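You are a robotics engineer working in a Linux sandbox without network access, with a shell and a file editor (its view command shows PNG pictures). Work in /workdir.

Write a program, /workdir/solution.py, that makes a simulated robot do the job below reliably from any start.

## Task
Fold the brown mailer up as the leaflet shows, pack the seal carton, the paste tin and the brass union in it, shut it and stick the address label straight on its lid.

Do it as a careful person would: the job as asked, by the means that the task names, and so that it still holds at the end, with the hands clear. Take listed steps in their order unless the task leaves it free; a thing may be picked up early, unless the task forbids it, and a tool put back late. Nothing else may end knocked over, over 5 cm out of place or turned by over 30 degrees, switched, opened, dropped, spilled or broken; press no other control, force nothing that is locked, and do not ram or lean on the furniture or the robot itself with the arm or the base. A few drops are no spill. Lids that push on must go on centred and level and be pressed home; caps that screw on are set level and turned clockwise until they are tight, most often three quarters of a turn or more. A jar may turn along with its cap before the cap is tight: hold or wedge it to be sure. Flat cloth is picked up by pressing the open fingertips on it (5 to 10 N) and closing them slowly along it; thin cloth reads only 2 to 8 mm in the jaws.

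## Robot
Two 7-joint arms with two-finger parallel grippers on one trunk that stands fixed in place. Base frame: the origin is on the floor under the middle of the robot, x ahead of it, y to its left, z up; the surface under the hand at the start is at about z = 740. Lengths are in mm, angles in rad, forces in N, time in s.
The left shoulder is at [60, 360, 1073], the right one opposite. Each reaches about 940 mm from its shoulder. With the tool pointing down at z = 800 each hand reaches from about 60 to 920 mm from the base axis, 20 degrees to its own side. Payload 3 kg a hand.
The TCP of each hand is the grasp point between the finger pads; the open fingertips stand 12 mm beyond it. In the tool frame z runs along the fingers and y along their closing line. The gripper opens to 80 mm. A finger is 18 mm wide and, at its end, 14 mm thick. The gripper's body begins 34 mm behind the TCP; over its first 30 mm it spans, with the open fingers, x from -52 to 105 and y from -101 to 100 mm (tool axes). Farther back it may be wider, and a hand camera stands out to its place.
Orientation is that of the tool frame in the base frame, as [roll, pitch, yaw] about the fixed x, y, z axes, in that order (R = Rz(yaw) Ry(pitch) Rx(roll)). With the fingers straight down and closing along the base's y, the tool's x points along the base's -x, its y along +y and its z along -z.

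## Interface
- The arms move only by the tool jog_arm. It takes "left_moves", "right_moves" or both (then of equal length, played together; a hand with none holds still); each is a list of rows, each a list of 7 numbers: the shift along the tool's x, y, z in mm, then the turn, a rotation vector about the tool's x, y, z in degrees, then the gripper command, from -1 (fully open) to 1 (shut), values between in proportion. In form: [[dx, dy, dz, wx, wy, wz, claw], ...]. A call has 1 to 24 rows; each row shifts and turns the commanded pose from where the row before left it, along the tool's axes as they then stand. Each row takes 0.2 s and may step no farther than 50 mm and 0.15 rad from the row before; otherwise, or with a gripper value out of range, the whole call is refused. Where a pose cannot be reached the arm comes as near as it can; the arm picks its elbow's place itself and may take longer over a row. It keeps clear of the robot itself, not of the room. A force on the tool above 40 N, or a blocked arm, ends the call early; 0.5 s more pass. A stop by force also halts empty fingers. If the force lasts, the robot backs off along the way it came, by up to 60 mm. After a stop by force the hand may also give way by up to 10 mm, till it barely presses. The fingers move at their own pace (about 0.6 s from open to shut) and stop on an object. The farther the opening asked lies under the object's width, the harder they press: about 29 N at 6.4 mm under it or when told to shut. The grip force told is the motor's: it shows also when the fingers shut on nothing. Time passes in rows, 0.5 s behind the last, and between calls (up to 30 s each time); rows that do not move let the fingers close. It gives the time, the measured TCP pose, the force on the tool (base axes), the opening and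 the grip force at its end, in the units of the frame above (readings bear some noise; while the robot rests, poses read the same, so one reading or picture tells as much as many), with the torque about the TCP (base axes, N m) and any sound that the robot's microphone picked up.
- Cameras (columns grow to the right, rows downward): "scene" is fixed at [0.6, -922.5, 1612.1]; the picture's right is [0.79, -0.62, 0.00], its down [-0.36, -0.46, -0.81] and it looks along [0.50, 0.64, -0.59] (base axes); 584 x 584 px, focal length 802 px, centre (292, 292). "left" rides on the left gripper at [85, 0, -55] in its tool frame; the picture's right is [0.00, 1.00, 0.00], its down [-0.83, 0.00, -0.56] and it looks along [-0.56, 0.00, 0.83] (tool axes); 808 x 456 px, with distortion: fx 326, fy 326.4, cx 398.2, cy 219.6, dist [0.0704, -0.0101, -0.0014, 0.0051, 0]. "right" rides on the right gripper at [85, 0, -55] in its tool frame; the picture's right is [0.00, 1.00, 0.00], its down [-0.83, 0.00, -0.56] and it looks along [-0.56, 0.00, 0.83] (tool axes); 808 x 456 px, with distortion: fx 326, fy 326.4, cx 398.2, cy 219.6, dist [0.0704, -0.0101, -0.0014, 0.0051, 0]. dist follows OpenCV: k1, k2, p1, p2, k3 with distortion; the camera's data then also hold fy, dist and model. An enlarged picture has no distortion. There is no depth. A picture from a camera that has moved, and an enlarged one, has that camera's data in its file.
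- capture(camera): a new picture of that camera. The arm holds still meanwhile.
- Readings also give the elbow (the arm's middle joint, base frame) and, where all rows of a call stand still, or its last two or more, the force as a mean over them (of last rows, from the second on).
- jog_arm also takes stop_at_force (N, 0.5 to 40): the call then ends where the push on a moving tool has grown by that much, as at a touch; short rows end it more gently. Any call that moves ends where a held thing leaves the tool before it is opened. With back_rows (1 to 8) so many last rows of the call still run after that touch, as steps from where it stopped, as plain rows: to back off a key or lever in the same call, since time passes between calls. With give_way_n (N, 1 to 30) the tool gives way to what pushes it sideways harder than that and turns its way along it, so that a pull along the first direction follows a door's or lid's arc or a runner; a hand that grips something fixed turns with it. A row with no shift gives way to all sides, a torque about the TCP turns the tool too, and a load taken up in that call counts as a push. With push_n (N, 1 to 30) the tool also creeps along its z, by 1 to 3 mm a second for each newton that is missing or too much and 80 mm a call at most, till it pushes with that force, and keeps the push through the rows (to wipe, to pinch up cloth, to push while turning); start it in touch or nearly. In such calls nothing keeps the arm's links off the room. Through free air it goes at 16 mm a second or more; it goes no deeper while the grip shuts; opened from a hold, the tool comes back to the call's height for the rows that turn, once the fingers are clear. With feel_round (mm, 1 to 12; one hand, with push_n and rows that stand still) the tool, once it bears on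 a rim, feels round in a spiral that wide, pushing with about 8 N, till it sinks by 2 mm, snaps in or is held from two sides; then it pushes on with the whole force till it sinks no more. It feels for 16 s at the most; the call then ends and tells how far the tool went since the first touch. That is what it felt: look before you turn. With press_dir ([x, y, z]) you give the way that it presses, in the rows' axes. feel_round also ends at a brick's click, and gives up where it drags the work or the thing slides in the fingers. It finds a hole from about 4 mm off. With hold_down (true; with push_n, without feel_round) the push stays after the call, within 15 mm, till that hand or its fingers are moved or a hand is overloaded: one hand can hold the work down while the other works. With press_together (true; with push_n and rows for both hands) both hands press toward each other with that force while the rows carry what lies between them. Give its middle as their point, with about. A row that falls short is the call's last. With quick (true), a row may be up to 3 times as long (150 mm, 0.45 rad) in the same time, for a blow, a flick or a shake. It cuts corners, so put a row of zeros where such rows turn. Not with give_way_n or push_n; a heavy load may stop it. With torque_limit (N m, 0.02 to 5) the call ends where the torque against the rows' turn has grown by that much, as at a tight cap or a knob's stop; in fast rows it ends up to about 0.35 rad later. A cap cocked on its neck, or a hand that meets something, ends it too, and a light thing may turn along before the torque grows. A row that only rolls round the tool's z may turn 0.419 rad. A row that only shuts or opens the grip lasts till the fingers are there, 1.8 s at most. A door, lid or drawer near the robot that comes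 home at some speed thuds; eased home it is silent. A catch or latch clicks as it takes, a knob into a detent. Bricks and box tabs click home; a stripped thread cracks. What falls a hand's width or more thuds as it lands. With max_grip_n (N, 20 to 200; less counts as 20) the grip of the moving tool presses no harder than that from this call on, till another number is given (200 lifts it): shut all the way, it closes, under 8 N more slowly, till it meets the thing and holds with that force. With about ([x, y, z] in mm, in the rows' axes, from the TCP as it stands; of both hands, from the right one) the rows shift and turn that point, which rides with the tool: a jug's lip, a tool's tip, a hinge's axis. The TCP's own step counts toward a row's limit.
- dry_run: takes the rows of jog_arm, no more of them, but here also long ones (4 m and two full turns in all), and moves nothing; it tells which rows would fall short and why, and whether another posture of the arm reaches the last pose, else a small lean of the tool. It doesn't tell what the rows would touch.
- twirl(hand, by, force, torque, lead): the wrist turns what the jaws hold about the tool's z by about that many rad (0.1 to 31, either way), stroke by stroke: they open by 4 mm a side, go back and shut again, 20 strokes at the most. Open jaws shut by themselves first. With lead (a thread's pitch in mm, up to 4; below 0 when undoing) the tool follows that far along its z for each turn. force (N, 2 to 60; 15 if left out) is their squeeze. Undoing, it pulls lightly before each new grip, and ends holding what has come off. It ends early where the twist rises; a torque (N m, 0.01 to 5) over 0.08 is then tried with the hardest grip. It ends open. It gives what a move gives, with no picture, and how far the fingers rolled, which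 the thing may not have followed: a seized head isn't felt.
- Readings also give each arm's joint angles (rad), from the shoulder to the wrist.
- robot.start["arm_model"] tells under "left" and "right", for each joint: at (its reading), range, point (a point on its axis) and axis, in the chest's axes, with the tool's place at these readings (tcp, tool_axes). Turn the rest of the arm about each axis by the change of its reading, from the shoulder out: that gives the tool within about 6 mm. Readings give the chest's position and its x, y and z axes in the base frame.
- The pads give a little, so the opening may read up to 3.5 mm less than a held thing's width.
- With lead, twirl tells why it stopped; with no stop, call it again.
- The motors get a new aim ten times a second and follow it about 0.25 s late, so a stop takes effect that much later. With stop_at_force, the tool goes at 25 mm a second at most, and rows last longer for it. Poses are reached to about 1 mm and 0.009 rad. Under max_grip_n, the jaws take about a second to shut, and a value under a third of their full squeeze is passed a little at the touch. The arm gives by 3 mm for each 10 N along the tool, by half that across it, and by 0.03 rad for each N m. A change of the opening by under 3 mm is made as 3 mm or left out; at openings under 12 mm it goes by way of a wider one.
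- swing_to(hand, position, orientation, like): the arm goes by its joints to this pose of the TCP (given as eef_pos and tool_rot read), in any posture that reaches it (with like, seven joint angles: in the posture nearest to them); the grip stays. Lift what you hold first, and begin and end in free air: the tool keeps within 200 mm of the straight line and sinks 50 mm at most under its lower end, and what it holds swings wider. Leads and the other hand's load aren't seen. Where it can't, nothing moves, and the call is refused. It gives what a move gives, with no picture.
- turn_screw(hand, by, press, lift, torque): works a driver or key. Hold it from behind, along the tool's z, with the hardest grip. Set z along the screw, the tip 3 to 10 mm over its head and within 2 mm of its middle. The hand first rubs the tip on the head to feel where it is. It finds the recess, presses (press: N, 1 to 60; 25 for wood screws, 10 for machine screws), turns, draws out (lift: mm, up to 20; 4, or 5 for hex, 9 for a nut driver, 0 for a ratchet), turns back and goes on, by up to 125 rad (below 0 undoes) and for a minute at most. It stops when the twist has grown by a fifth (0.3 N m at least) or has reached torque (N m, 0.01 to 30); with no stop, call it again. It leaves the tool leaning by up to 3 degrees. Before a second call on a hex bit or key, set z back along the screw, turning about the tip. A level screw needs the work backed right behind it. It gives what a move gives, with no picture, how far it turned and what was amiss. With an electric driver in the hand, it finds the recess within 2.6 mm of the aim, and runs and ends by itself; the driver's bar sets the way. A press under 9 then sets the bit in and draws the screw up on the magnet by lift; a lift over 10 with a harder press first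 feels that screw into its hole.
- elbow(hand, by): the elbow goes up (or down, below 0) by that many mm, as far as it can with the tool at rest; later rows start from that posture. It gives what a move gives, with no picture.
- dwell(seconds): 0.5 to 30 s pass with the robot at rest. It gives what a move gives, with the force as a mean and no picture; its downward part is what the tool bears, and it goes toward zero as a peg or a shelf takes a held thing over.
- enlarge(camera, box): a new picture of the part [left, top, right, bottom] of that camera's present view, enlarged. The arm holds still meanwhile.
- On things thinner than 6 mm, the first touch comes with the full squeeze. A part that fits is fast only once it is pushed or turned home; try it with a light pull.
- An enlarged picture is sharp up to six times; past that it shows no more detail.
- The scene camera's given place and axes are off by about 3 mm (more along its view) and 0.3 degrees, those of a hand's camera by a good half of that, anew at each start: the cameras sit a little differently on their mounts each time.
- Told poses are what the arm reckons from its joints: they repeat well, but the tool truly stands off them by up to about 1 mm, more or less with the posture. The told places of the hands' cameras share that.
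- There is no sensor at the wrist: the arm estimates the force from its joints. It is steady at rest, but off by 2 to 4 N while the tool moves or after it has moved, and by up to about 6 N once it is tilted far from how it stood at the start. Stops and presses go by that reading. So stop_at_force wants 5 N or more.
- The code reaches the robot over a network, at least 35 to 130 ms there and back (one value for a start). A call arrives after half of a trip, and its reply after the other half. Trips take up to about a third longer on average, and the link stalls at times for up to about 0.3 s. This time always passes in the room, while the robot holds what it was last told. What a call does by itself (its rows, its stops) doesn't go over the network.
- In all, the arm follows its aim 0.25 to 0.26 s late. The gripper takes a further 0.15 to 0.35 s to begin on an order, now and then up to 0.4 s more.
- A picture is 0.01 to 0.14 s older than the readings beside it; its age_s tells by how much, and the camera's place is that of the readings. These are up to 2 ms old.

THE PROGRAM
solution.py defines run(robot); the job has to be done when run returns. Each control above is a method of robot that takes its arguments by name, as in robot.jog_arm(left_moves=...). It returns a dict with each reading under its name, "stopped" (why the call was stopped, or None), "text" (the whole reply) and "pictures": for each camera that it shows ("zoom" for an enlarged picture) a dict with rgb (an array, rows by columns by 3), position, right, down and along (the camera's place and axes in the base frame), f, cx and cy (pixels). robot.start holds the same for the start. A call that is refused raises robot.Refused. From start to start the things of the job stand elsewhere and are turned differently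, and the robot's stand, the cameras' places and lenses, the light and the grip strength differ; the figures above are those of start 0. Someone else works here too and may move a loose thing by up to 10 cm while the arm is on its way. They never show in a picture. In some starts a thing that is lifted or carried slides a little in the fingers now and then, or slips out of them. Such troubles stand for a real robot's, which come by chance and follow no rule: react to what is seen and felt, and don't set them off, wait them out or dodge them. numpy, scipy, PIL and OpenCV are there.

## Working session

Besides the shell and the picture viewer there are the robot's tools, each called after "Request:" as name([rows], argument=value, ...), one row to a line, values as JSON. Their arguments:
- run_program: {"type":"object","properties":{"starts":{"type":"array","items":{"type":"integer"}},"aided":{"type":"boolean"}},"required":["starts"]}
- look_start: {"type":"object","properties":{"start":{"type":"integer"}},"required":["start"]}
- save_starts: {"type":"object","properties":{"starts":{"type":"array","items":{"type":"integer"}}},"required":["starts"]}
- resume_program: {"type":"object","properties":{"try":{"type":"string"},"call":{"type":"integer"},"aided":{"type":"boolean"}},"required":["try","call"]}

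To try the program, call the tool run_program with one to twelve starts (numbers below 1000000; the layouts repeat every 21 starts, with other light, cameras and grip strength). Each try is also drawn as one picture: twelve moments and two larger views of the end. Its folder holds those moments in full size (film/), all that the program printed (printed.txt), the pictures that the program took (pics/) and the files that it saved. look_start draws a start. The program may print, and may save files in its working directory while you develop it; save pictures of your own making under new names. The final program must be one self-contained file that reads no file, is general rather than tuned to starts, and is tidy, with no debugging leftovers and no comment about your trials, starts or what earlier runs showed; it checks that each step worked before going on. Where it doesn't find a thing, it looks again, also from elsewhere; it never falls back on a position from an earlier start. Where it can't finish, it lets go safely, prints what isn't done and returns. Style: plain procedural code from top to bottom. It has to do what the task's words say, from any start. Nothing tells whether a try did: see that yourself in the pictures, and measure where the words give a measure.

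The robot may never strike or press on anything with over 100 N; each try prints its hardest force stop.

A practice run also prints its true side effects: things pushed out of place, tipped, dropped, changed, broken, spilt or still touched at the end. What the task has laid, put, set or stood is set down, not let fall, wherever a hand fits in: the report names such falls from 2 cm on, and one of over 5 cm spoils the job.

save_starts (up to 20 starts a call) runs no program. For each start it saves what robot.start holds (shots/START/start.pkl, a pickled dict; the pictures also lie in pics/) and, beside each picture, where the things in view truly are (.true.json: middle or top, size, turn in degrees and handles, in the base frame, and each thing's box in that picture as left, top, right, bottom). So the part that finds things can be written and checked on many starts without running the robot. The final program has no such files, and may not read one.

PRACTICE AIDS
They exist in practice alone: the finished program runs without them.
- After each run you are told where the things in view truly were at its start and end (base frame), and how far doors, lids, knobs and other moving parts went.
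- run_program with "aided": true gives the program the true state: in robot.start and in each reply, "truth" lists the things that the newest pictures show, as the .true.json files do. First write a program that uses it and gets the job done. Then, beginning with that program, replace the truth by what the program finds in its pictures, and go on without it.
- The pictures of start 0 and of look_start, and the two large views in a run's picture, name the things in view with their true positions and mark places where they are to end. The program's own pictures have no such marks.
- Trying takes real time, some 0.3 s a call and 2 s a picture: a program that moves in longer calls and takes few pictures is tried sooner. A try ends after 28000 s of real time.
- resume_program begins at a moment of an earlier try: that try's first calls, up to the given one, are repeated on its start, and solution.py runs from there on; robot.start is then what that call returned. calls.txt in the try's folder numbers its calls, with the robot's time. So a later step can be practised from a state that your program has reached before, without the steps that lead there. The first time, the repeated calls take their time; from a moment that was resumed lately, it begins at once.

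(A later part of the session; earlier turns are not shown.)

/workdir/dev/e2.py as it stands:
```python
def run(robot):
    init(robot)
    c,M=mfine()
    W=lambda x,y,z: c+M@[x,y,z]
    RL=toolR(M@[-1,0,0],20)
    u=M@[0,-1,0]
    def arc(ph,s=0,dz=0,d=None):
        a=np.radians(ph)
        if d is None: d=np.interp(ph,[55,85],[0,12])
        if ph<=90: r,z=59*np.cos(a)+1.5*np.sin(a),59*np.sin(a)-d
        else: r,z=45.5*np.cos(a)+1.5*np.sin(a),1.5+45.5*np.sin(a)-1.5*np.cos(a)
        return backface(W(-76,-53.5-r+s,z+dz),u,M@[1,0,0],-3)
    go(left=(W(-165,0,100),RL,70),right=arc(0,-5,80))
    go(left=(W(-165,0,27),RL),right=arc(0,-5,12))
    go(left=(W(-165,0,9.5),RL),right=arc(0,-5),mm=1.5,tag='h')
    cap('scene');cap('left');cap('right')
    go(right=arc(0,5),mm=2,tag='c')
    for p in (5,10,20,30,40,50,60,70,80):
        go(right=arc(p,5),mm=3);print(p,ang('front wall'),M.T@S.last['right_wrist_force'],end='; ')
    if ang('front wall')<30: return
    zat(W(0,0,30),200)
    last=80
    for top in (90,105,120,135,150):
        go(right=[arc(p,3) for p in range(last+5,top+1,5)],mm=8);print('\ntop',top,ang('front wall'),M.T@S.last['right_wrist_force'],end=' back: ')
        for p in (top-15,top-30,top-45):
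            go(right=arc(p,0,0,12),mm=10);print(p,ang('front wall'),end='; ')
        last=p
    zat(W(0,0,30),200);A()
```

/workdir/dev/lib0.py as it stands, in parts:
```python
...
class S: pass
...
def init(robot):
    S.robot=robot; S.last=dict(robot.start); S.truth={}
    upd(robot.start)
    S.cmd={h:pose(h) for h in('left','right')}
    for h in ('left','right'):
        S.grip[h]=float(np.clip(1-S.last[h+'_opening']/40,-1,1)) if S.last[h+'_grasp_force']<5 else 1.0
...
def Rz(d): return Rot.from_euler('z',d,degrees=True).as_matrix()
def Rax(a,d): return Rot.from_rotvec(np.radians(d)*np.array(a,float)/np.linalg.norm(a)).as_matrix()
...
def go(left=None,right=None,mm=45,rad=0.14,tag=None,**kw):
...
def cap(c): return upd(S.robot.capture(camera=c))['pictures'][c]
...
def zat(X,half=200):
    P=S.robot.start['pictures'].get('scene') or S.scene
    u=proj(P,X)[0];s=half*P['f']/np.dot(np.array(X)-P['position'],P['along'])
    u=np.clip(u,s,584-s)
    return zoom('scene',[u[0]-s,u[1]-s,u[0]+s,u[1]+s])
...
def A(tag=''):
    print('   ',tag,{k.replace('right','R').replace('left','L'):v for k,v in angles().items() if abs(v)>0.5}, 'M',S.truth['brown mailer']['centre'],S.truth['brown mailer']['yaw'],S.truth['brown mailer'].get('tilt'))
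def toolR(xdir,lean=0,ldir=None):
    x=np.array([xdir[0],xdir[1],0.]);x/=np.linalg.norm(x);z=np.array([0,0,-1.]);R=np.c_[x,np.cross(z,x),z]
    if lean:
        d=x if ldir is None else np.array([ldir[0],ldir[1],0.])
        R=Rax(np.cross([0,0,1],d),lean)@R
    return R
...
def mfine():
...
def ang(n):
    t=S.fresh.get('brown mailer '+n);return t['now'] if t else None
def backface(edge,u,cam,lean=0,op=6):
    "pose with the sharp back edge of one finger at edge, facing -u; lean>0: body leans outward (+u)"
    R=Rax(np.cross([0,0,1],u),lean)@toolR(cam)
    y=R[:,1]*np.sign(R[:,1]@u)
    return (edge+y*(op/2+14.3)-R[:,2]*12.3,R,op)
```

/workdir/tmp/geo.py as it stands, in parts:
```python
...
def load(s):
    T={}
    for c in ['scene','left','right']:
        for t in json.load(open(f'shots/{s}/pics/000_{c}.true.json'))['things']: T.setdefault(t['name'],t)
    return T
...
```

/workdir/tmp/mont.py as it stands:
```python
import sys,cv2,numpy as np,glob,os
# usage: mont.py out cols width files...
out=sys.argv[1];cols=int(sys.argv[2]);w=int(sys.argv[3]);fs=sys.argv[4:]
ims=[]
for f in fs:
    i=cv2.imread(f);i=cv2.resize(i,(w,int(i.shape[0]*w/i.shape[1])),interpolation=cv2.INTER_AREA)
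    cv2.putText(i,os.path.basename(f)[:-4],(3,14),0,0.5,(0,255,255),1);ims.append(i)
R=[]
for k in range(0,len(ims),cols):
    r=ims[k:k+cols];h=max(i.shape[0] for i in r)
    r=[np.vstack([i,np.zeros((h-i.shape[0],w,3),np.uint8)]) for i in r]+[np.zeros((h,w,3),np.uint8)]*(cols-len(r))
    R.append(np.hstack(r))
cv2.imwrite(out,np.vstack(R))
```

View /workdir/tmp/a.png

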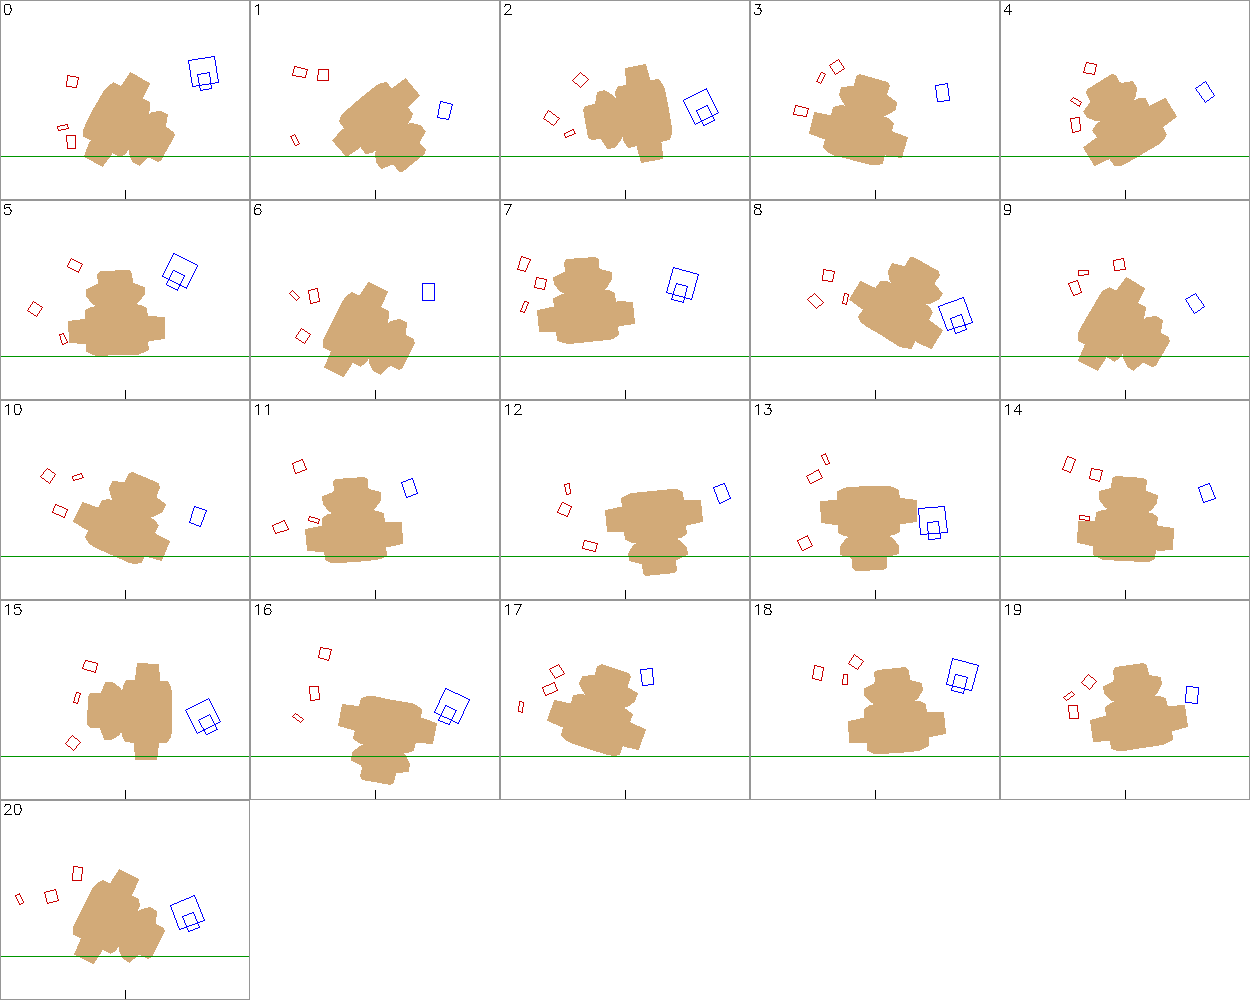

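```bash
cd /workdir
python3 - <<'EOF'
import pickle,numpy as np
np.set_printoptions(precision=3,suppress=True,linewidth=200)
d=pickle.load(open('shots/5/start.pkl','rb'))
print([k for k in d])
for h in ('left','right'):
    m=d['arm_model'][h]
    for k,v in m.items():
        if k=='joints':
            for j in v: print(j)
        else: print(k,v)
for s in range(0,24,3):
    d=pickle.load(open(f'shots/{s}/start.pkl','rb'));print(s,d['chest position'] if 'chest position' in d else [ (k,d[k]) for k in d if 'chest' in k][0],d['left_eef_pos'],d['right_eef_pos'],np.round(d['pictures']['scene']['position']))
EOF
```

```text
['stopped', 'text', 'time', 'left_eef_pos', 'left_tool_rot', 'left_wrist_force', 'left_ft_torque', 'left_opening', 'left_grasp_force', 'left_joint angles', 'left_elbow', 'right_eef_pos', 'right_tool_rot', 'right_wrist_force', 'right_ft_torque', 'right_opening', 'right_grasp_force', 'right_joint angles', 'right_elbow', 'chest position', 'chest axes', 'pictures', 'arm_model']
at [0.07191, -0.32062, 0.09006, 2.60281, 0.0377, 0.85661, 0.13317]
range [[-2.86234, 2.86234], [-1.72788, 1.72788], [-2.86234, 2.86234], [0.10472, 3.03687], [-2.86234, 2.86234], [-0.57596, 3.12414], [-3.64774, 2.07694]]
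point [[60.0, 360.0, 0.0], [60.0, 360.0, 0.0], [-39.3, 367.1, 299.9], [37.9, 354.2, 325.8], [379.0, 305.5, 137.2], [379.0, 305.5, 137.2], [466.4, 293.8, 30.3]]
axis [[0.0, 0.0, -1.0], [0.0718, 0.9974, 0.0], [0.3143, -0.0226, -0.9491], [0.1566, 0.9873, 0.0283], [-0.7501, 0.1002, 0.6537], [0.1323, 0.9912, -0.0002], [-0.0017, 0.0004, 1.0]]
slides [False, False, False, False, False, False, False]
tcp [466.6, 293.7, -69.7]
tool_axes [[-1.0, -0.0006, -0.0017], [-0.0006, 1.0, -0.0004], [0.0017, -0.0004, -1.0]]
at [0.20979, 0.24208, 0.09303, 1.95529, -0.02793, 0.9444, 0.31486]
range [[-2.86234, 2.86234], [-1.72788, 1.72788], [-2.86234, 2.86234], [0.10472, 3.03687], [-2.86234, 2.86234], [-0.57596, 3.12414], [-3.64774, 2.07694]]
point [[60.0, -360.0, 0.0], [60.0, -360.0, 0.0], [134.1, -344.2, 306.8], [210.5, -320.1, 287.1], [553.0, -210.5, 129.1], [553.0, -210.5, 129.1], [636.7, -183.2, 22.2]]
axis [[0.0, 0.0, 1.0], [-0.2082, 0.9781, 0.0], [0.2345, 0.0499, 0.9708], [-0.2954, 0.9551, 0.0223], [0.7706, 0.252, -0.5854], [-0.3111, 0.9504, -0.0004], [0.001, -0.0001, -1.0]]
slides [False, False, False, False, False, False, False]
tcp [636.8, -183.2, -77.8]
tool_axes [[-1.0, -0.0014, -0.001], [-0.0014, 1.0, -0.0001], [0.001, -0.0001, -1.0]]
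0 [-0.0, 0.1, 1073.0] [603.0, 295.3, 1055.8] [611.4, -212.4, 980.3] [   1. -922. 1612.]
3 [-0.0, -0.1, 1073.1] [553.0, 327.2, 989.0] [508.0, -156.4, 1026.1] [ 565. -749. 1368.]
6 [0.0, 0.2, 1072.7] [513.6, 357.0, 1053.6] [408.2, -41.6, 1048.9] [ 370. -498. 1475.]
9 [0.0, -0.1, 1072.9] [583.5, 257.3, 1009.1] [494.8, -164.5, 1035.5] [ 666. -654. 1530.]
12 [0.0, -0.2, 1073.1] [559.8, 195.3, 1000.9] [515.7, -232.5, 1041.3] [ -406. -1132.  1699.]
15 [-0.1, -0.0, 1073.0] [587.8, 210.3, 1066.6] [594.2, -214.7, 1065.0] [  365. -1111.  1677.]
18 [-0.1, 0.1, 1072.9] [588.5, 275.7, 1053.1] [552.6, -282.0, 983.8] [ 577.  -26. 1802.]
21 [-0.0, 0.1, 1073.0] [487.5, 247.4, 1074.3] [511.3, -97.1, 996.0] [  -16. -1222.  1933.]
```

```bash
cd /workdir; cat > dev/e5.py <<'EOF'
def F(h,M): return M.T@S.last[h+'_wrist_force']
def run(robot):
    init(robot)
    c,M=mfine()
    W=lambda x,y,z: c+M@[x,y,z]
    u=M@[0,-1,0]
    RH=toolR(M@[0,1,0],15)
    X=-25
    def arc(ph,s=0,dz=0):
        a=np.radians(ph);d=np.interp(ph,[45,80],[0,10])
        r,z=59*np.cos(a)+1.5*np.sin(a),59*np.sin(a)-d
        return backface(W(X,-53.5-r+s,z+dz+0.3),u,M@[-1,0,0],np.interp(ph,[0,10,45],[-1,0,15]),78)
    go(left=(W(-250,-100,220),toolR(M@[-1,0,0])),right=(W(150,50,220),toolR(M@[1,0,0])))
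    go(right=(W(X,0,100),RH,50))
    go(right=(W(X,-8,28),RH),left=arc(0,-5,100),tag='a')
    go(left=arc(0,-5,12))
    go(right=(W(X,-8,9),RH),left=arc(0,-5),mm=1.6,tag='h')
    cap('scene');cap('right');cap('left')
    go(left=arc(0,4),mm=2,tag='c')
    for p in (5,10,20,30,40,50,60,70,80,90):
        go(left=arc(p,4),mm=3);print(p,ang('front wall'),F('left',M),end='; ')
    zat(W(0,0,30),200)
    go(left=[arc(p,0) for p in (80,70,60,50)],mm=6)
    go(left=arc(50,-20,80),right=(W(X,0,100),RH))
    go(right=(W(200,50,200),toolR(M@[1,0,0])))
    cap('scene');cap('left');A()
    c,M=mfine()
    def roll(ph,r=53,op=0):
        a=np.radians(ph);d=M@[0,-np.cos(a),np.sin(a)]
        return (W(X-10,-53.5,1.5)+r*d,Rax(M@[1,0,0],90-ph)@toolR(M@[-1,0,0]),op)
    p=ang('front wall')
    if p<45: return
    p=max(p,55)
    go(left=roll(p,90,30));go(left=roll(p,53,30),mm=10)
    for top in (95,110,118,124):
        go(left=roll(p,53,0));go(left=roll(p,53,0))
        go(left=[roll(q) for q in np.linspace(p,top,8)[1:]]+[roll(top)]*2)
        print('\ntop',top,ang('front wall'),F('left',M),np.round(M.T@S.last['left_ft_torque']*100),S.last['left_opening'],S.last['left_grasp_force'])
        go(left=[roll(q) for q in np.linspace(top,top-28,5)[1:]])
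        go(left=[roll(top-28,53,30)]*4);p=ang('front wall');print('rest',p)
    go(left=roll(p,120,30))
    zat(W(0,0,30),200);A()
EOF
cat dev/lib0.py dev/e5.py > solution.py
```

```text
(no output)
```

Request:
run_program(starts=[5], aided=true)

```text
start 5: the program ran to its end; ended at 33 s after 25 calls; force stops 0; side effects: none; picture: runs/019_start5/film.png
truly, at the start (base frame, mm): brown mailer middle [568.0, 37.0, 741.0], turned -88.0 degrees; seal carton middle [861.0, 227.0, 748.0], turned 61.0 degrees; brown mailer inside top [572.0, 37.0, 743.0], turned -88.0 degrees; paste tin middle [662.0, 410.0, 748.0], turned -124.0 degrees; brass union middle [528.0, 280.0, 748.0], turned 19.0 degrees; address label middle [795.0, -230.0, 815.0], turned -116.0 degrees; brown mailer right inner wall middle [574.0, -150.0, 741.0], turned to 0.0 degrees (shut 90.0, open 0.0); brown mailer right wall top middle [573.0, -118.0, 741.0], turned to 0.0 degrees (shut 90.0, open 0.0); brown mailer right back ear middle [653.0, -74.0, 741.0], turned to 0.0 degrees (shut 90.0, open 0.0); brown mailer right outer wall middle [572.0, -86.0, 741.0], turned to -0.0 degrees (shut 90.0, open 0.0); brown mailer left inner wall middle [561.0, 223.0, 741.0], turned to 0.0 degrees (shut 90.0, open 0.0); brown mailer left wall top middle [563.0, 192.0, 741.0], turned to 0.0 degrees (shut 90.0, open 0.0); brown mailer right lid wing middle [735.0, -61.0, 741.0], turned to 0.0 degrees (shut 90.0, open 0.0); brown mailer left front ear middle [483.0, 147.0, 741.0], turned to -0.0 degrees (shut 90.0, open 0.0); label feeder middle [836.0, -250.0, 777.0], turned -116.0 degrees; brown mailer left outer wall middle [564.0, 159.0, 741.0], turned to -0.0 degrees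 (shut 90.0, open 0.0)
truly, at the end (base frame, mm): brown mailer middle [568.0, 37.0, 741.0], turned -88.0 degrees; seal carton middle [861.0, 227.0, 748.0], turned 61.0 degrees; brown mailer inside top [572.0, 37.0, 743.0], turned -88.0 degrees; paste tin middle [662.0, 410.0, 748.0], turned -124.0 degrees; brass union middle [528.0, 280.0, 748.0], turned 19.0 degrees; address label middle [795.0, -230.0, 815.0], turned -116.0 degrees; brown mailer left front ear middle [483.0, 147.0, 741.0], turned to -0.0 degrees (shut 90.0, open 0.0); brown mailer front wall middle [486.0, 34.0, 741.0], turned to 0.0 degrees (shut 90.0, open 0.0); brown mailer left outer wall middle [564.0, 159.0, 741.0], turned to -0.0 degrees (shut 90.0, open 0.0); brown mailer left wall top middle [563.0, 192.0, 741.0], turned to 0.0 degrees (shut 90.0, open 0.0); brown mailer left inner wall middle [561.0, 223.0, 741.0], turned to 0.0 degrees (shut 90.0, open 0.0); brown mailer right inner wall middle [574.0, -150.0, 741.0], turned to 0.0 degrees (shut 90.0, open 0.0); brown mailer right wall top middle [573.0, -118.0, 741.0], turned to 0.0 degrees (shut 90.0, open 0.0); brown mailer right back ear middle [653.0, -74.0, 741.0], turned to 0.0 degrees (shut 90.0, open 0.0); brown mailer right outer wall middle [572.0, -86.0, 741.0], turned to -0.0 degrees (shut 90.0, open 0.0); brown mailer right lid wing middle [735.0, -61.0, 741.0], turned to 0.0 degrees (shut 90.0, open 0.0)
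truly, parts that move: brown mailer right inner wall turns from 90 (shut) to 0 (open) degrees: 0 at the start, 0 to 0 on the way, 0 at the end; brown mailer right wall top turns from 90 (shut) to 0 (open) degrees: 0 at the start, 0 to 0 on the way, 0 at the end; brown mailer right back ear turns from 90 (shut) to 0 (open) degrees: 0 at the start, 0 to 0 on the way, 0 at the end; brown mailer right outer wall turns from 90 (shut) to 0 (open) degrees: -0 at the start, -0 to -0 on the way, -0 at the end; brown mailer left inner wall turns from 90 (shut) to 0 (open) degrees: 0 at the start, 0 to 0 on the way, 0 at the end; brown mailer left wall top turns from 90 (shut) to 0 (open) degrees: 0 at the start, 0 to 0 on the way, 0 at the end; brown mailer right lid wing turns from 90 (shut) to 0 (open) degrees: 0 at the start, 0 to 0 on the way, 0 at the end; brown mailer left front ear turns from 90 (shut) to 0 (open) degrees: -0 at the start, -0 to -0 on the way, -0 at the end
a t=7.4 stop:  left p=[418.7 137.4 892.2] e=[22.3 81.2 38.7] F=[-0.4  0.3  1.1] o=80.0 right p=[561.6  62.6 793.1] e=[ 2.7  0.9 25.1] F=[ 0.3 -3.2 -1.5] o=49.9 ['left hand out of reach, approached as far as the arm can: row 4 (row 4: the arm would meet the other arm; short by 7.0 mm and 0.0 rad)']
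h t=11.4 stop:  left p=[419.6 137.9 792.2] e=[23.2 81.7 38.7] F=[-0.3  0.2  0.1] o=80.0 right p=[561.7  62.3 774. ] e=[ 2.8  0.6 25. ] F=[-0.4 -4.8 -1. ] o=49.9 []
c t=13.3 stop:  left p=[428.3 138.7 792. ] e=[22.9 82.2 38.5] F=[-0.2  0.3  0.6] o=80.0 []
5 0.0 [-0.6 -0.7  0.4]; 10 0.0 [-0.1 -0.8  0.3]; 20 0.0 [-0.6 -0.1  0.8]; 30 0.0 [-1.4  0.4  1.3]; 40 0.0 [-1.4 -0.1  0.8]; 50 0.0 [-0.9 -0.7 -0.2]; 60 0.0 [-1.5 -0.4  0.9]; 70 0.0 [-1.  -1.1  0.3]; 80 0.0 [-0.8 -1.1  1.9]; 90 0.0 [-0.4 -9.1 -0.4];      {} M [568.0, 37.0, 741.0] -88.0 0
```

```bash
cd /workdir; ls runs/019_start5/film; python3 tmp/mont.py tmp/a.png 2 500 runs/019_start5/film/03*.png runs/019_start5/film/06*.png; grep -n "joint\|elbow" runs/019_start5/calls.txt | head -3; head -c 900 runs/019_start5/calls.txt
```

```text
00_0s.png
01_6s.png
02_6s.png
03_11s.png
04_12s.png
05_17s.png
06_17s.png
07_23s.png
08_28s.png
09_33s.png
10_33s.png
11_33s.png
1 3.0 s jog_arm
2 6.0 s jog_arm
3 7.4 s jog_arm
4 8.4 s jog_arm
5 11.4 s jog_arm
6 11.5 s capture
7 11.6 s capture
8 11.7 s capture
9 13.3 s jog_arm
10 14.3 s jog_arm
11 15.3 s jog_arm
12 16.5 s jog_arm
13 17.8 s jog_arm
14 18.9 s jog_arm
15 20.1 s jog_arm
16 21.4 s jog_arm
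17 22.8 s jog_arm
18 24.2 s jog_arm
19 25.6 s jog_arm
20 25.7 s enlarge
21 28.1 s jog_arm
22 29.4 s jog_arm
23 32.4 s jog_arm
24 32.5 s capture
25 32.6 s capture
```

View /workdir/tmp/a.png

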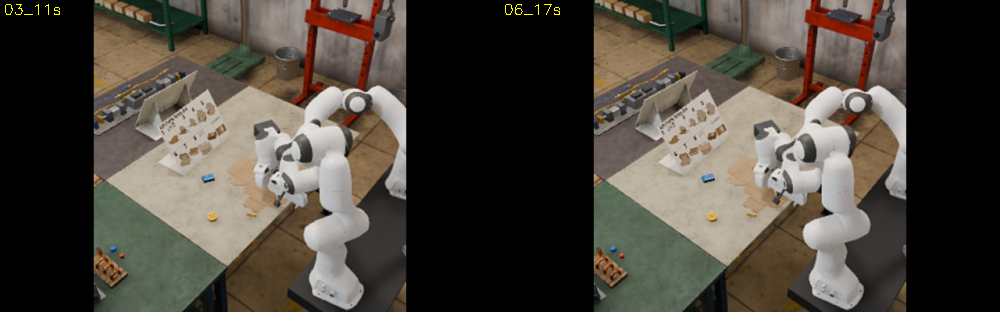

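```bash
cd /workdir
cat > tmp/arm.py <<'EOF'
import sys;sys.path.insert(0,'/workdir/dev')
from lib0 import *
DH=[(0,333,0),(0,0,-90),(0,316,90),(82.5,0,90),(-82.5,384,-90),(0,0,90),(88,0,90)]
LO=np.array([-2.862,-1.728,-2.862,-3.037,-2.862,0.0175,-2.862]);HI=np.array([2.862,1.728,2.862,-0.105,2.862,3.717,2.862])
MI=np.diag([1.,-1,1])
def frames(q):
    T=np.eye(4);T[:3,3]=[60,-360,740];out=[]
    for (a,d,al),t in zip(DH,q):
        ca,sa,c,s=np.cos(np.radians(al)),np.sin(np.radians(al)),np.cos(t),np.sin(t)
        T=T@np.array([[c,-s,0,a],[s*ca,c*ca,-sa,-sa*d],[s*sa,c*sa,ca,ca*d],[0,0,0,1]]);out.append(T)
    E=np.eye(4);E[:3,:3]=Rz(135);E[2,3]=207
    return out+[T@E]
def std(j): return np.array([j[0],j[1],j[2],-j[3],j[4],np.pi-j[5],j[6]+np.pi/4])
Q0=std([0.1,0.1,0.07,2.1,0,0.9,0.15])
def ik(h,p,R,q=None,pull=0.05):
    if h=='left': p=MI@p;R=MI@R@MI
    if q is None:
        q=Q0.copy();az=np.arctan2(p[1]+360,p[0]-60);q[0]=az
        yw=(np.arctan2(R[1,0],R[0,0])-np.pi-az+2.1)%(2*np.pi)-2.1;q[6]=np.pi/4-yw
    q=q.copy()
    for i in range(120):
        F=frames(q);T=F[-1];e=np.r_[(p-T[:3,3])/300,Rot.from_matrix(R@T[:3,:3].T).as_rotvec()]
        J=np.array([np.r_[np.cross(f[:3,2],T[:3,3]-f[:3,3])/300,f[:3,2]] for f in F[:7]]).T
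        Ji=J.T@np.linalg.inv(J@J.T+1e-3*np.eye(6));d=Ji@e+(np.eye(7)-np.linalg.pinv(J)@J)@((Q0-q)*[1,1,1,1,1,1,0]*pull*(i<100))
        q=np.clip(q+d*min(1,0.3/max(1e-9,abs(d).max())),LO,HI)
        if i>30 and abs(d).max()<1e-3: break
    return q,np.linalg.norm(e[:3])*300+np.linalg.norm(e[3:])*57
SP={2:[(0,0,-100,60),(0,0,-60,55),(80,60,0,55),(80,20,0,55)],3:[(0,0,20,55),(0,0,60,55),(-80,95,0,60),(-80,60,0,55)],
4:[(0,55,0,60),(0,75,0,56),(0,0,-220,60),(0,50,-180,52),(10,80,-140,25),(10,85,-110,25),(10,90,-80,25),(10,95,-50,25),(-10,80,-140,25),(-10,85,-110,25),(-10,90,-80,25),(-10,95,-50,25)],
5:[(0,0,0,52),(44,0,0,48),(80,35,0,48),(88,-10,0,48)],6:[(0,0,70,46),(20,40,80,25),(40,20,80,25),(40,60,85,22),(60,40,85,22)]}
def spheres(h,q):
    F=frames(q);S_=np.array([np.r_[(F[k]@[*s[:3],1])[:3],s[3]] for k,v in SP.items() for s in v])
    if h=='left': S_[:,1]*=-1
    return S_
def boxes(op):
    o=op/2
    return [((-20,-102,-105),(20,102,-34)),((-53,-16,-80),(-32,16,-44)),((80,-14,-80),(108,14,-50)),((25,-6,-95),(85,6,-72)),
            ((-9,o,-6),(9,o+14.3,12.3)),((-9,-o-14.3,-6),(9,-o,12.3)),((-10,o+7,-34),(10,o+25,-6)),((-10,-o-25,-34),(10,-o-7,-6))]
def hpts(p,R,op,step=8,which=None):
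    P=[]
    for i,(a,b) in enumerate(boxes(op)):
        if which is not None and i not in which: continue
        g=np.stack(np.meshgrid(*[np.linspace(x,y,int((y-x)/step)+2) for x,y in zip(a,b)]),-1).reshape(-1,3)
        P.append(g[((g==a)|(g==b)).any(1)])
    return np.vstack(P)@R.T+p
def hdist(X,p,R,op,which=None):
    L=(X-p)@R;d=np.full(len(X),1e9)
    for i,(a,b) in enumerate(boxes(op)):
        if which is not None and i not in which: continue
        e=np.maximum(np.array(a)-L,L-np.array(b));d=np.minimum(d,np.linalg.norm(np.maximum(e,0),axis=1)+np.minimum(e.max(1),0))
    return d
def clear(L,Rr,qs=None):
    (ql,el),(qr,er)=ik('left',*L[:2],qs and qs[0]),ik('right',*Rr[:2],qs and qs[1])
    a,b=spheres('left',ql),spheres('right',qr)
    ll=(np.linalg.norm(a[:,None,:3]-b[None,:,:3],axis=2)-a[:,None,3]-b[None,:,3]).min()
    hl=min((hdist(a[:,:3],*Rr)-a[:,3]).min(),(hdist(b[:,:3],*L)-b[:,3]).min())
    hh=hdist(hpts(*L),*Rr).min()
    low=min((a[:,2]-a[:,3]).min(),(b[:,2]-b[:,3]).min(),hpts(*L,which=(0,1,2))[:,2].min(),hpts(*Rr,which=(0,1,2))[:,2].min())-740
    lim=min(np.minimum(q-LO,HI-q).min() for q in(ql,qr))
    return dict(link=round(ll),handlink=round(hl),hand=round(hh),low=round(low),err=round(max(el,er),1),lim=round(lim,2))
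if __name__=='__main__':
    d=pickle.load(open('/workdir/shots/5/start.pkl','rb'))
    for h in('left','right'):
        q=std(d[h+'_joint angles']);T=frames(q)[-1];print(T[:3,3],d[h+'_eef_pos'],np.round(T[:3,:3].ravel(),2),frames(q)[3][:3,3],d[h+'_elbow'])
    print('019 block',clear((np.array([418.7,137.4,892.]),toolR([0,1,0]),80),(np.array([561.6,62.6,793]),toolR([1,0,0],15),50)))
    print('96 spacing',clear((np.array([600,48,850.]),toolR([0,1,0]),80),(np.array([600,-48,850.]),toolR([0,-1,0]),50)))
EOF
python3 tmp/arm.py
```

```text
[ 466.8 -293.2 1003.9] [466.6, 293.7, 1003.3] [-1. -0.  0. -0.  1.  0. -0.  0. -1.] [  37.8 -354.1 1398.8] [38.1, 353.9, 1398.8]
[ 637.1 -183.5  994.9] [636.8, -183.3, 995.3] [-1. -0.  0. -0.  1. -0. -0. -0. -1.] [ 210.8 -320.2 1360. ] [210.1, -320.0, 1360.0]
019 block {'link': -21, 'handlink': -1, 'hand': 55, 'low': 73, 'err': np.float64(0.0), 'lim': np.float64(0.38)}
96 spacing {'link': -39, 'handlink': 25, 'hand': -10, 'low': 144, 'err': np.float64(0.0), 'lim': np.float64(1.1)}
```

```bash
cd /workdir; cat > tmp/t1.py <<'EOF'
import sys;sys.path.insert(0,'tmp')
from arm import *
c=np.array([590,50,740.])
for yaw,xh,xp,lh,lp in[(-90,10,75,0,25),(-90,-10,75,0,15),(-60,30,30,20,0),(-60,0,50,20,0),(-45,30,30,20,0),(-45,10,40,20,0),(-30,30,30,20,0),(0,30,30,20,0),(0,-30,-30,20,0)]:
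    M=Rz(yaw);W=lambda x,y,z:c+M@[x,y,z]
    L=(W(xh,-5,15),toolR(M@[0,1,0],lh),60)
    for ph in(0,85):
        a=np.radians(ph);R=Rax(M@[1,0,0],np.interp(ph,[0,45],[0,15]))@toolR(M@[1,0,0],lp)
        y=R[:,1]*np.sign(R[:,1]@(M@[0,-1,0]))
        p=W(xp,-53.5-59*np.cos(a),50*np.sin(a))+y*53-R[:,2]*12.3
        print(yaw,xh,xp,lh,lp,ph,clear(L,(p,R,78)))
EOF
python3 tmp/t1.py
```

```text
-90 10 75 0 25 0 {'link': 41, 'handlink': 34, 'hand': 38, 'low': 11, 'err': np.float64(0.0), 'lim': np.float64(0.44)}
-90 10 75 0 25 85 {'link': 34, 'handlink': -9, 'hand': -2, 'low': 42, 'err': np.float64(0.0), 'lim': np.float64(0.26)}
-90 -10 75 0 15 0 {'link': 34, 'handlink': 32, 'hand': 38, 'low': 32, 'err': np.float64(0.0), 'lim': np.float64(0.58)}
-90 -10 75 0 15 85 {'link': 24, 'handlink': -5, 'hand': 0, 'low': 48, 'err': np.float64(0.0), 'lim': np.float64(0.4)}
-60 30 30 20 0 0 {'link': 28, 'handlink': 50, 'hand': 24, 'low': 25, 'err': np.float64(0.0), 'lim': np.float64(0.7)}
-60 30 30 20 0 85 {'link': -5, 'handlink': 10, 'hand': -2, 'low': 25, 'err': np.float64(0.0), 'lim': np.float64(0.61)}
-60 0 50 20 0 0 {'link': 41, 'handlink': 53, 'hand': 28, 'low': 25, 'err': np.float64(0.0), 'lim': np.float64(0.69)}
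-60 0 50 20 0 85 {'link': 11, 'handlink': 30, 'hand': 14, 'low': 25, 'err': np.float64(0.0), 'lim': np.float64(0.61)}
-45 30 30 20 0 0 {'link': 37, 'handlink': 50, 'hand': 24, 'low': 25, 'err': np.float64(0.0), 'lim': np.float64(0.73)}
-45 30 30 20 0 85 {'link': 1, 'handlink': 15, 'hand': -2, 'low': 25, 'err': np.float64(0.0), 'lim': np.float64(0.63)}
-45 10 40 20 0 0 {'link': 46, 'handlink': 50, 'hand': 24, 'low': 25, 'err': np.float64(0.0), 'lim': np.float64(0.74)}
-45 10 40 20 0 85 {'link': 14, 'handlink': 27, 'hand': -2, 'low': 25, 'err': np.float64(0.0), 'lim': np.float64(0.64)}
-30 30 30 20 0 0 {'link': 51, 'handlink': 50, 'hand': 24, 'low': 25, 'err': np.float64(0.0), 'lim': np.float64(0.82)}
-30 30 30 20 0 85 {'link': 12, 'handlink': 24, 'hand': -2, 'low': 25, 'err': np.float64(0.0), 'lim': np.float64(0.72)}
0 30 30 20 0 0 {'link': 36, 'handlink': 50, 'hand': 24, 'low': 25, 'err': np.float64(0.0), 'lim': np.float64(0.93)}
0 30 30 20 0 85 {'link': 15, 'handlink': 26, 'hand': -2, 'low': 25, 'err': np.float64(0.0), 'lim': np.float64(0.74)}
0 -30 -30 20 0 0 {'link': 45, 'handlink': 50, 'hand': 24, 'low': 25, 'err': np.float64(0.0), 'lim': np.float64(0.8)}
0 -30 -30 20 0 85 {'link': 17, 'handlink': 26, 'hand': -2, 'low': 25, 'err': np.float64(0.0), 'lim': np.float64(0.75)}
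```

```bash
cd /workdir; python3 - <<'EOF'
s=open('dev/e5.py').read()
s=s.replace("RH=toolR(M@[0,1,0],15)","RH=toolR(M@[0,1,0])").replace("X=-25","X=72")
s=s.replace("return backface(W(X,-53.5-r+s,z+dz+0.3),u,M@[-1,0,0],np.interp(ph,[0,10,45],[-1,0,15]),78)",
"R=Rax(M@[1,0,0],np.interp(ph,[0,10,45],[-1,0,17]))@toolR(M@[1,0,0],10);y=R[:,1]*np.sign(R[:,1]@u)\n        return (W(X,-53.5-r+s,z+dz+1)+y*53.3-R[:,2]*12.3,R,78)")
a=s.index("    go(left=(W(-250");b=s.index("    zat(W(0,0,30),200)")
s=s[:a]+'''    go(left=(W(-150,0,220),toolR(M@[-1,0,0])),right=(W(200,-150,220),toolR(M@[1,0,0])))
    go(left=(W(-12,0,28),RH,60),right=arc(0,-5,100),tag='a')
    go(right=arc(0,-5,12))
    go(left=(W(-12,0,8),RH),right=arc(0,-5),mm=1.6,tag='h')
    cap('scene');cap('left');cap('right')
    go(right=arc(0,4),mm=2,tag='c')
    for p in (5,10,20,30,40,50,60,70,80,90):
        go(right=arc(p,4),mm=3);print(p,ang('front wall'),F('right',M),end='; ')
'''+s[b:]
s=s.replace("go(left=[arc","go(right=[arc").replace("go(left=arc(50,-20,80),right=(W(X,0,100),RH))","go(right=arc(50,-20,80),left=(W(-12,0,100),RH))").replace("go(right=(W(200,50,200),toolR(M@[1,0,0])))","go(left=(W(-200,50,200),toolR(M@[-1,0,0])))")
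s=s.replace("cap('scene');cap('left');A()","cap('scene');cap('right');A()").replace("W(X-10,","W(35,").replace("90-ph)@toolR(M@[-1,0,0])","90-ph)@toolR(M@[1,0,0])")
s=s.replace("left=roll","right=roll").replace("left=[roll","right=[roll").replace("F('left'","F('right'").replace("'left_","'right_")
open('dev/e5.py','w').write(s)
EOF
cat dev/lib0.py dev/e5.py > solution.py
```

```text
(no output)
```

Request:
run_program(starts=[5], aided=true)

```text
start 5: the program ran to its end; ended at 31 s after 24 calls; force stops 0; side effects: none; picture: runs/020_start5/film.png
truly, at the start (base frame, mm): brown mailer middle [568.0, 37.0, 741.0], turned -88.0 degrees; seal carton middle [861.0, 227.0, 748.0], turned 61.0 degrees; brown mailer inside top [572.0, 37.0, 743.0], turned -88.0 degrees; paste tin middle [662.0, 410.0, 748.0], turned -124.0 degrees; brass union middle [528.0, 280.0, 748.0], turned 19.0 degrees; address label middle [795.0, -230.0, 815.0], turned -116.0 degrees; brown mailer right inner wall middle [574.0, -150.0, 741.0], turned to 0.0 degrees (shut 90.0, open 0.0); brown mailer right wall top middle [573.0, -118.0, 741.0], turned to 0.0 degrees (shut 90.0, open 0.0); brown mailer right back ear middle [653.0, -74.0, 741.0], turned to 0.0 degrees (shut 90.0, open 0.0); brown mailer right outer wall middle [572.0, -86.0, 741.0], turned to -0.0 degrees (shut 90.0, open 0.0); brown mailer left inner wall middle [561.0, 223.0, 741.0], turned to 0.0 degrees (shut 90.0, open 0.0); brown mailer left wall top middle [563.0, 192.0, 741.0], turned to 0.0 degrees (shut 90.0, open 0.0); brown mailer right lid wing middle [735.0, -61.0, 741.0], turned to 0.0 degrees (shut 90.0, open 0.0); brown mailer left front ear middle [483.0, 147.0, 741.0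], turned to -0.0 degrees (shut 90.0, open 0.0); label feeder middle [836.0, -250.0, 777.0], turned -116.0 degrees; brown mailer left outer wall middle [564.0, 159.0, 741.0], turned to -0.0 degrees (shut 90.0, open 0.0)
truly, at the end (base frame, mm): brown mailer middle [570.0, 37.0, 742.0], turned -87.0 degrees; seal carton middle [861.0, 227.0, 748.0], turned 61.0 degrees; brown mailer inside top [574.0, 37.0, 743.0], turned -87.0 degrees; paste tin middle [662.0, 410.0, 748.0], turned -124.0 degrees; brass union middle [528.0, 280.0, 748.0], turned 19.0 degrees; address label middle [795.0, -230.0, 815.0], turned -116.0 degrees; brown mailer right front ear middle [494.0, -80.0, 742.0], turned to 0.0 degrees (shut 90.0, open 0.0); brown mailer front wall middle [487.0, 33.0, 742.0], turned to 0.3 degrees (shut 90.0, open 0.0); brown mailer left inner wall middle [561.0, 223.0, 742.0], turned to -0.0 degrees (shut 90.0, open 0.0); brown mailer left wall top middle [563.0, 192.0, 742.0], turned to -0.0 degrees (shut 90.0, open 0.0); brown mailer right outer wall middle [575.0, -85.0, 742.0], turned to 0.0 degrees (shut 90.0, open 0.0); brown mailer left back ear middle [646.0, 154.0, 742.0], turned to 0.0 degrees (shut 90.0, open 0.0); brown mailer left outer wall middle [564.0, 159.0, 742.0], turned to 0.0 degrees (shut 90.0, open 0.0); brown mailer right wall top middle [576.0, -118.0, 742.0], turned to -0.0 degrees (shut 90.0, open 0.0); brown mailer right inner wall middle [578.0, -149.0, 742.0], turned to -0.0 degrees (shut 90.0, open 0.0); brown mailer left front ear middle [483.0, 147.0, 742.0], turned to 0.0 degrees (shut 90.0, open 0.0)
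truly, parts that move: brown mailer right inner wall turns from 90 (shut) to 0 (open) degrees: 0 at the start, 0 to 0 on the way, -0 at the end; brown mailer right wall top turns from 90 (shut) to 0 (open) degrees: 0 at the start, 0 to 0 on the way, -0 at the end; brown mailer right back ear turns from 90 (shut) to 0 (open) degrees: 0 at the start, 0 to 0 on the way, 0 at the end; brown mailer right outer wall turns from 90 (shut) to 0 (open) degrees: -0 at the start, -0 to -0 on the way, 0 at the end; brown mailer left inner wall turns from 90 (shut) to 0 (open) degrees: 0 at the start, 0 to 0 on the way, -0 at the end; brown mailer left wall top turns from 90 (shut) to 0 (open) degrees: 0 at the start, 0 to 0 on the way, -0 at the end; brown mailer right lid wing turns from 90 (shut) to 0 (open) degrees: 0 at the start, 0 to 0 on the way, 0 at the end; brown mailer left front ear turns from 90 (shut) to 0 (open) degrees: -0 at the start, -0 to -0 on the way, 0 at the end
a t=6.0 stop:  left p=[567.5  48.8 768.5] e=[ 0.2 -0.1  0.5] F=[-0.5  0.2  1.1] o=60.0 right p=[399.4 -43.1 854.4] e=[-0.4 -0.2  0.4] F=[-1.7 -3.3 -0.7] o=80.0 []
h t=10.2 stop:  left p=[568.   48.7 755.7] e=[ 0.7 -0.2  7.7] F=[-4.6  2.4 15.3] o=60.0 right p=[399.1 -43.3 755.2] e=[-0.7 -0.4  1.2] F=[-0.2 -3.5  0.9] o=80.0 []
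c t=12.2 stop:  right p=[407.7 -43.3 755. ] e=[-1.1 -0.7  1. ] F=[-5.8 -3.4  1. ] o=79.6 []
5 3.4 [ 2.8 -3.1 -1.8]; 10 0.3 [ 2.5 -0.8 -1.1]; 20 0.3 [ 3.1  0.2 -0.1]; 30 0.3 [ 1.8 -0.4 -0.5]; 40 0.3 [-0.6 -0.6 -0.9]; 50 0.3 [ 1.7 -3.   0.1]; 60 0.3 [-0.1 -1.4 -1.4]; 70 0.3 [ 1.1 -1.2 -0.4]; 80 0.3 [ 1.8 -1.  -0.8]; 90 0.3 [ 0.  -5.3 -0.2];      {} M [570.0, 37.0, 742.0] -87.0 0
```

```bash
cd /workdir
cat > dev/e5.py <<'EOF'
def F(h,M): return M.T@S.last[h+'_wrist_force']
def run(robot):
    init(robot)
    c,M=mfine()
    W=lambda x,y,z: c+M@[x,y,z]
    RH=toolR(M@[0,1,0])
    def arc(ph,s=0,dz=0):
        a=np.radians(ph);r,z=59*np.cos(a)+1.0*np.sin(a),59*np.sin(a)+1.5-np.cos(a)
        R=Rax(M@[1,0,0],3)@toolR(M@[1,0,0]);y=R[:,1]*np.sign(R[:,1]@M[:,1])
        return (W(76,-53.5-r+s,z+dz)+y*39-R[:,2]*12.3,R,78)
    go(left=(W(-150,0,220),toolR(M@[-1,0,0])),right=(W(200,-100,220),toolR(M@[1,0,0])))
    go(left=(W(-52,-15,28),RH,56),right=arc(0,-5,100),tag='a')
    go(right=arc(0,-5,12))
    go(left=(W(-52,-15,3),RH),right=arc(0,-5,-1.5),mm=1.6,tag='h')
    cap('scene');cap('left');cap('right')
    go(right=arc(0,10,-1),mm=2,tag='c')
    for ps in ((2,5,10,15,20),(25,30,35,40),(45,50,55,60),(65,70,75,80)):
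        go(right=[arc(p,np.interp(p,[0,50,80],[10,10,7]),np.interp(p,[0,15,80],[0,1,-3])) for p in ps],mm=6);print(ps[-1],ang('front wall'),F('right',M),F('left',M))
    zat(W(0,0,30),200)
    go(right=[arc(p,-3) for p in (70,60,50)],mm=6)
    go(right=arc(50,-15,60),left=(W(-52,-15,100),RH))
    go(left=(W(-200,50,200),toolR(M@[-1,0,0])))
    cap('scene');cap('right');A()
    c,M=mfine()
    def roll(ph,r=53,op=0):
        a=np.radians(ph);d=M@[0,-np.cos(a),np.sin(a)]
        return (W(35,-53.5,1.5)+r*d,Rax(M@[1,0,0],90-ph)@toolR(M@[1,0,0]),op)
    p=ang('front wall')
    if p<40: return
    p=max(p,55)
    go(right=roll(p,90,40));go(right=roll(p,53,40),mm=10)
    for top in (95,110,118,124):
        go(right=roll(p,53,0));go(right=roll(p,53,0))
        go(right=[roll(q) for q in np.linspace(p,top,8)[1:]]+[roll(top)]*2)
        print('top',top,ang('front wall'),F('right',M),np.round(M.T@S.last['right_ft_torque']*100),S.last['right_opening'],S.last['right_grasp_force'],end=' ')
        go(right=[roll(q) for q in np.linspace(top,top-28,5)[1:]])
        go(right=[roll(top-28,53,30)]*4);p=ang('front wall');print('rest',p)
    go(right=roll(p,120,30))
    zat(W(0,0,30),200);A()
EOF
cat dev/lib0.py dev/e5.py > solution.py
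```

```text
(no output)
```

Request:
run_program(starts=[5], aided=true)

```text
start 5: the program ran to its end; ended at 26 s after 18 calls; force stops 1, the hardest at 40 N; side effects: none; picture: runs/021_start5/film.png
truly, at the start (base frame, mm): brown mailer middle [568.0, 37.0, 741.0], turned -88.0 degrees; seal carton middle [861.0, 227.0, 748.0], turned 61.0 degrees; brown mailer inside top [572.0, 37.0, 743.0], turned -88.0 degrees; paste tin middle [662.0, 410.0, 748.0], turned -124.0 degrees; brass union middle [528.0, 280.0, 748.0], turned 19.0 degrees; address label middle [795.0, -230.0, 815.0], turned -116.0 degrees; brown mailer right inner wall middle [574.0, -150.0, 741.0], turned to 0.0 degrees (shut 90.0, open 0.0); brown mailer right wall top middle [573.0, -118.0, 741.0], turned to 0.0 degrees (shut 90.0, open 0.0); brown mailer right back ear middle [653.0, -74.0, 741.0], turned to 0.0 degrees (shut 90.0, open 0.0); brown mailer right outer wall middle [572.0, -86.0, 741.0], turned to -0.0 degrees (shut 90.0, open 0.0); brown mailer left inner wall middle [561.0, 223.0, 741.0], turned to 0.0 degrees (shut 90.0, open 0.0); brown mailer left wall top middle [563.0, 192.0, 741.0], turned to 0.0 degrees (shut 90.0, open 0.0); brown mailer right lid wing middle [735.0, -61.0, 741.0], turned to 0.0 degrees (shut 90.0, open 0.0); brown mailer left front ear middle [483.0, 147.0, 741.0], turned to -0.0 degrees (shut 90.0, open 0.0); label feeder middle [836.0, -250.0, 777.0], turned -116.0 degrees; brown mailer left outer wall middle [564.0, 159.0, 741.0], turned to -0.0 degrees (shut 90.0, open 0.0)
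truly, at the end (base frame, mm): brown mailer middle [572.0, 37.0, 741.0], turned -86.0 degrees; seal carton middle [861.0, 227.0, 748.0], turned 61.0 degrees; brown mailer inside top [576.0, 37.0, 743.0], turned -86.0 degrees; paste tin middle [662.0, 410.0, 748.0], turned -124.0 degrees; brass union middle [528.0, 280.0, 748.0], turned 19.0 degrees; address label middle [795.0, -230.0, 815.0], turned -116.0 degrees; brown mailer right front ear middle [499.0, -81.0, 742.0], turned to 0.0 degrees (shut 90.0, open 0.0); brown mailer front wall middle [490.0, 32.0, 742.0], turned to 0.1 degrees (shut 90.0, open 0.0); brown mailer right outer wall middle [580.0, -85.0, 742.0], turned to 0.0 degrees (shut 90.0, open 0.0); brown mailer right wall top middle [582.0, -118.0, 742.0], turned to -0.0 degrees (shut 90.0, open 0.0); brown mailer right inner wall middle [584.0, -149.0, 742.0], turned to -0.0 degrees (shut 90.0, open 0.0); brown mailer right back ear middle [660.0, -71.0, 742.0], turned to 0.0 degrees (shut 90.0, open 0.0); brown mailer left inner wall middle [561.0, 223.0, 742.0], turned to -0.0 degrees (shut 90.0, open 0.0); brown mailer left wall top middle [563.0, 192.0, 742.0], turned to -0.0 degrees (shut 90.0, open 0.0); brown mailer back wall middle [655.0, 42.0, 741.0], turned to -0.0 degrees (shut 90.0, open 0.0); brown mailer left back ear middle [646.0, 155.0, 742.0], turned to 0.0 degrees (shut 90.0, open 0.0)
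truly, parts that move: brown mailer right inner wall turns from 90 (shut) to 0 (open) degrees: 0 at the start, 0 to 0 on the way, -0 at the end; brown mailer right wall top turns from 90 (shut) to 0 (open) degrees: 0 at the start, 0 to 0 on the way, -0 at the end; brown mailer right back ear turns from 90 (shut) to 0 (open) degrees: 0 at the start, 0 to 0 on the way, 0 at the end; brown mailer right outer wall turns from 90 (shut) to 0 (open) degrees: -0 at the start, -0 to -0 on the way, 0 at the end; brown mailer left inner wall turns from 90 (shut) to 0 (open) degrees: 0 at the start, 0 to 0 on the way, -0 at the end; brown mailer left wall top turns from 90 (shut) to 0 (open) degrees: 0 at the start, 0 to 0 on the way, -0 at the end; brown mailer right lid wing turns from 90 (shut) to 0 (open) degrees: 0 at the start, 0 to 0 on the way, 0 at the end; brown mailer left front ear turns from 90 (shut) to 0 (open) degrees: -0 at the start, -0 to -0 on the way, 0 at the end
a t=6.2 stop:  left p=[550.7  88.1 767.9] e=[-0.3 -0.3 -0.1] F=[-0.2  0.4  1. ] o=55.9 right p=[491.3 -41.1 855.2] e=[0.1 0.6 0.4] F=[-1.5 -1.6  0.9] o=80.0 []
h t=11.0 stop:  left p=[551.1  87.7 755.5] e=[ 0.1 -0.7 12.5] F=[-10.2   5.5  30.2] o=55.9 right p=[491.  -41.6 755.1] e=[-0.2  0.1  1.8] F=[ 0.7 -2.2  1.3] o=80.0 []
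c t=13.6 stop: stopped in row 8 (left hand): the force on the tool passed its limit at 40 N (the rea right p=[503.3 -41.7 754.7] e=[-2.8 -0.5  0.9] F=[-0.2 -3.3  1. ] o=80.0 []
20 0.1 [ 2.1 -1.4  0.2] [-0.8 -0.8  3.8]
40 0.1 [ 2.3 -3.9 -2.7] [-0.6  2.5  3.8]
60 0.1 [  2.  -15.1  -7.3] [-1.  12.3  7.7]
80 0.1 [  2.4 -24.9  -9.8] [-1.2 23.8  8.1]
     {} M [572.0, 37.0, 741.0] -86.0 0
```

```bash
cd /workdir; cat > dev/e6.py <<'EOF'
def F(h,M): return M.T@S.last[h+'_wrist_force']
def run(robot):
    init(robot)
    c,M=mfine()
    W=lambda x,y,z: c+M@[x,y,z]
    def pz(th,dz,op,yb,o=None):
        R=Rax(M@[1,0,0],-th)@toolR(M@[1,0,0]);y=R[:,1]*np.sign(R[:,1]@M[:,1])
        return (W(35,yb,3+dz)-y*((o or op)/2+14.3)-R[:,2]*12.3,R,op)
    def rep(t): print(t,ang('front wall'),F('right',M),S.last['right_opening'],S.last['right_grasp_force'],S.truth['brown mailer']['centre'])
    go(left=(W(-300,0,220),toolR(M@[-1,0,0])),right=pz(-1.2,150,80,-21))
    cap('scene');cap('right')
    go(right=pz(-1.2,10,80,-21))
    go(right=pz(-1.2,-8,80,-21),mm=1.6);rep('down')
    go(right=[pz(-1.2,-8,72,-21,80)]*3);rep('closed')
    for ths in((2,5,8),(12,16),(20,24),(27,30)):
        go(right=[pz(t,-8,72,-25) for t in ths]);rep(ths[-1])
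    zat(W(0,-50,30),130)
    go(right=[pz(t,-4,72,-25) for t in (25,20,15)]);go(right=[pz(15,0,80,-21)]*3);go(right=pz(10,60,80,-25));rep('rest')
    cap('scene');cap('right');c,M=mfine()
    go(right=pz(0,10,80,-21))
    go(right=pz(0,-8,80,-21),mm=1.6);rep('down')
    go(right=[pz(0,-8,70,-21,80)]*3);rep('closed')
    for ths in((2,5,8),(12,16),(20,24),(27,30)):
        go(right=[pz(t,-8,70,-26) for t in ths]);rep(ths[-1])
    for o in (66,62,58):
        go(right=[pz(30,-8,o,-26)]*3);rep(o)
    zat(W(0,-50,30),130)
    go(right=[pz(20,0,80,-21)]*3);go(right=pz(10,80,80,-25));rep('rest')
    cap('scene');cap('right');A()
EOF
cat dev/lib0.py dev/e6.py > solution.py
```

```text
(no output)
```

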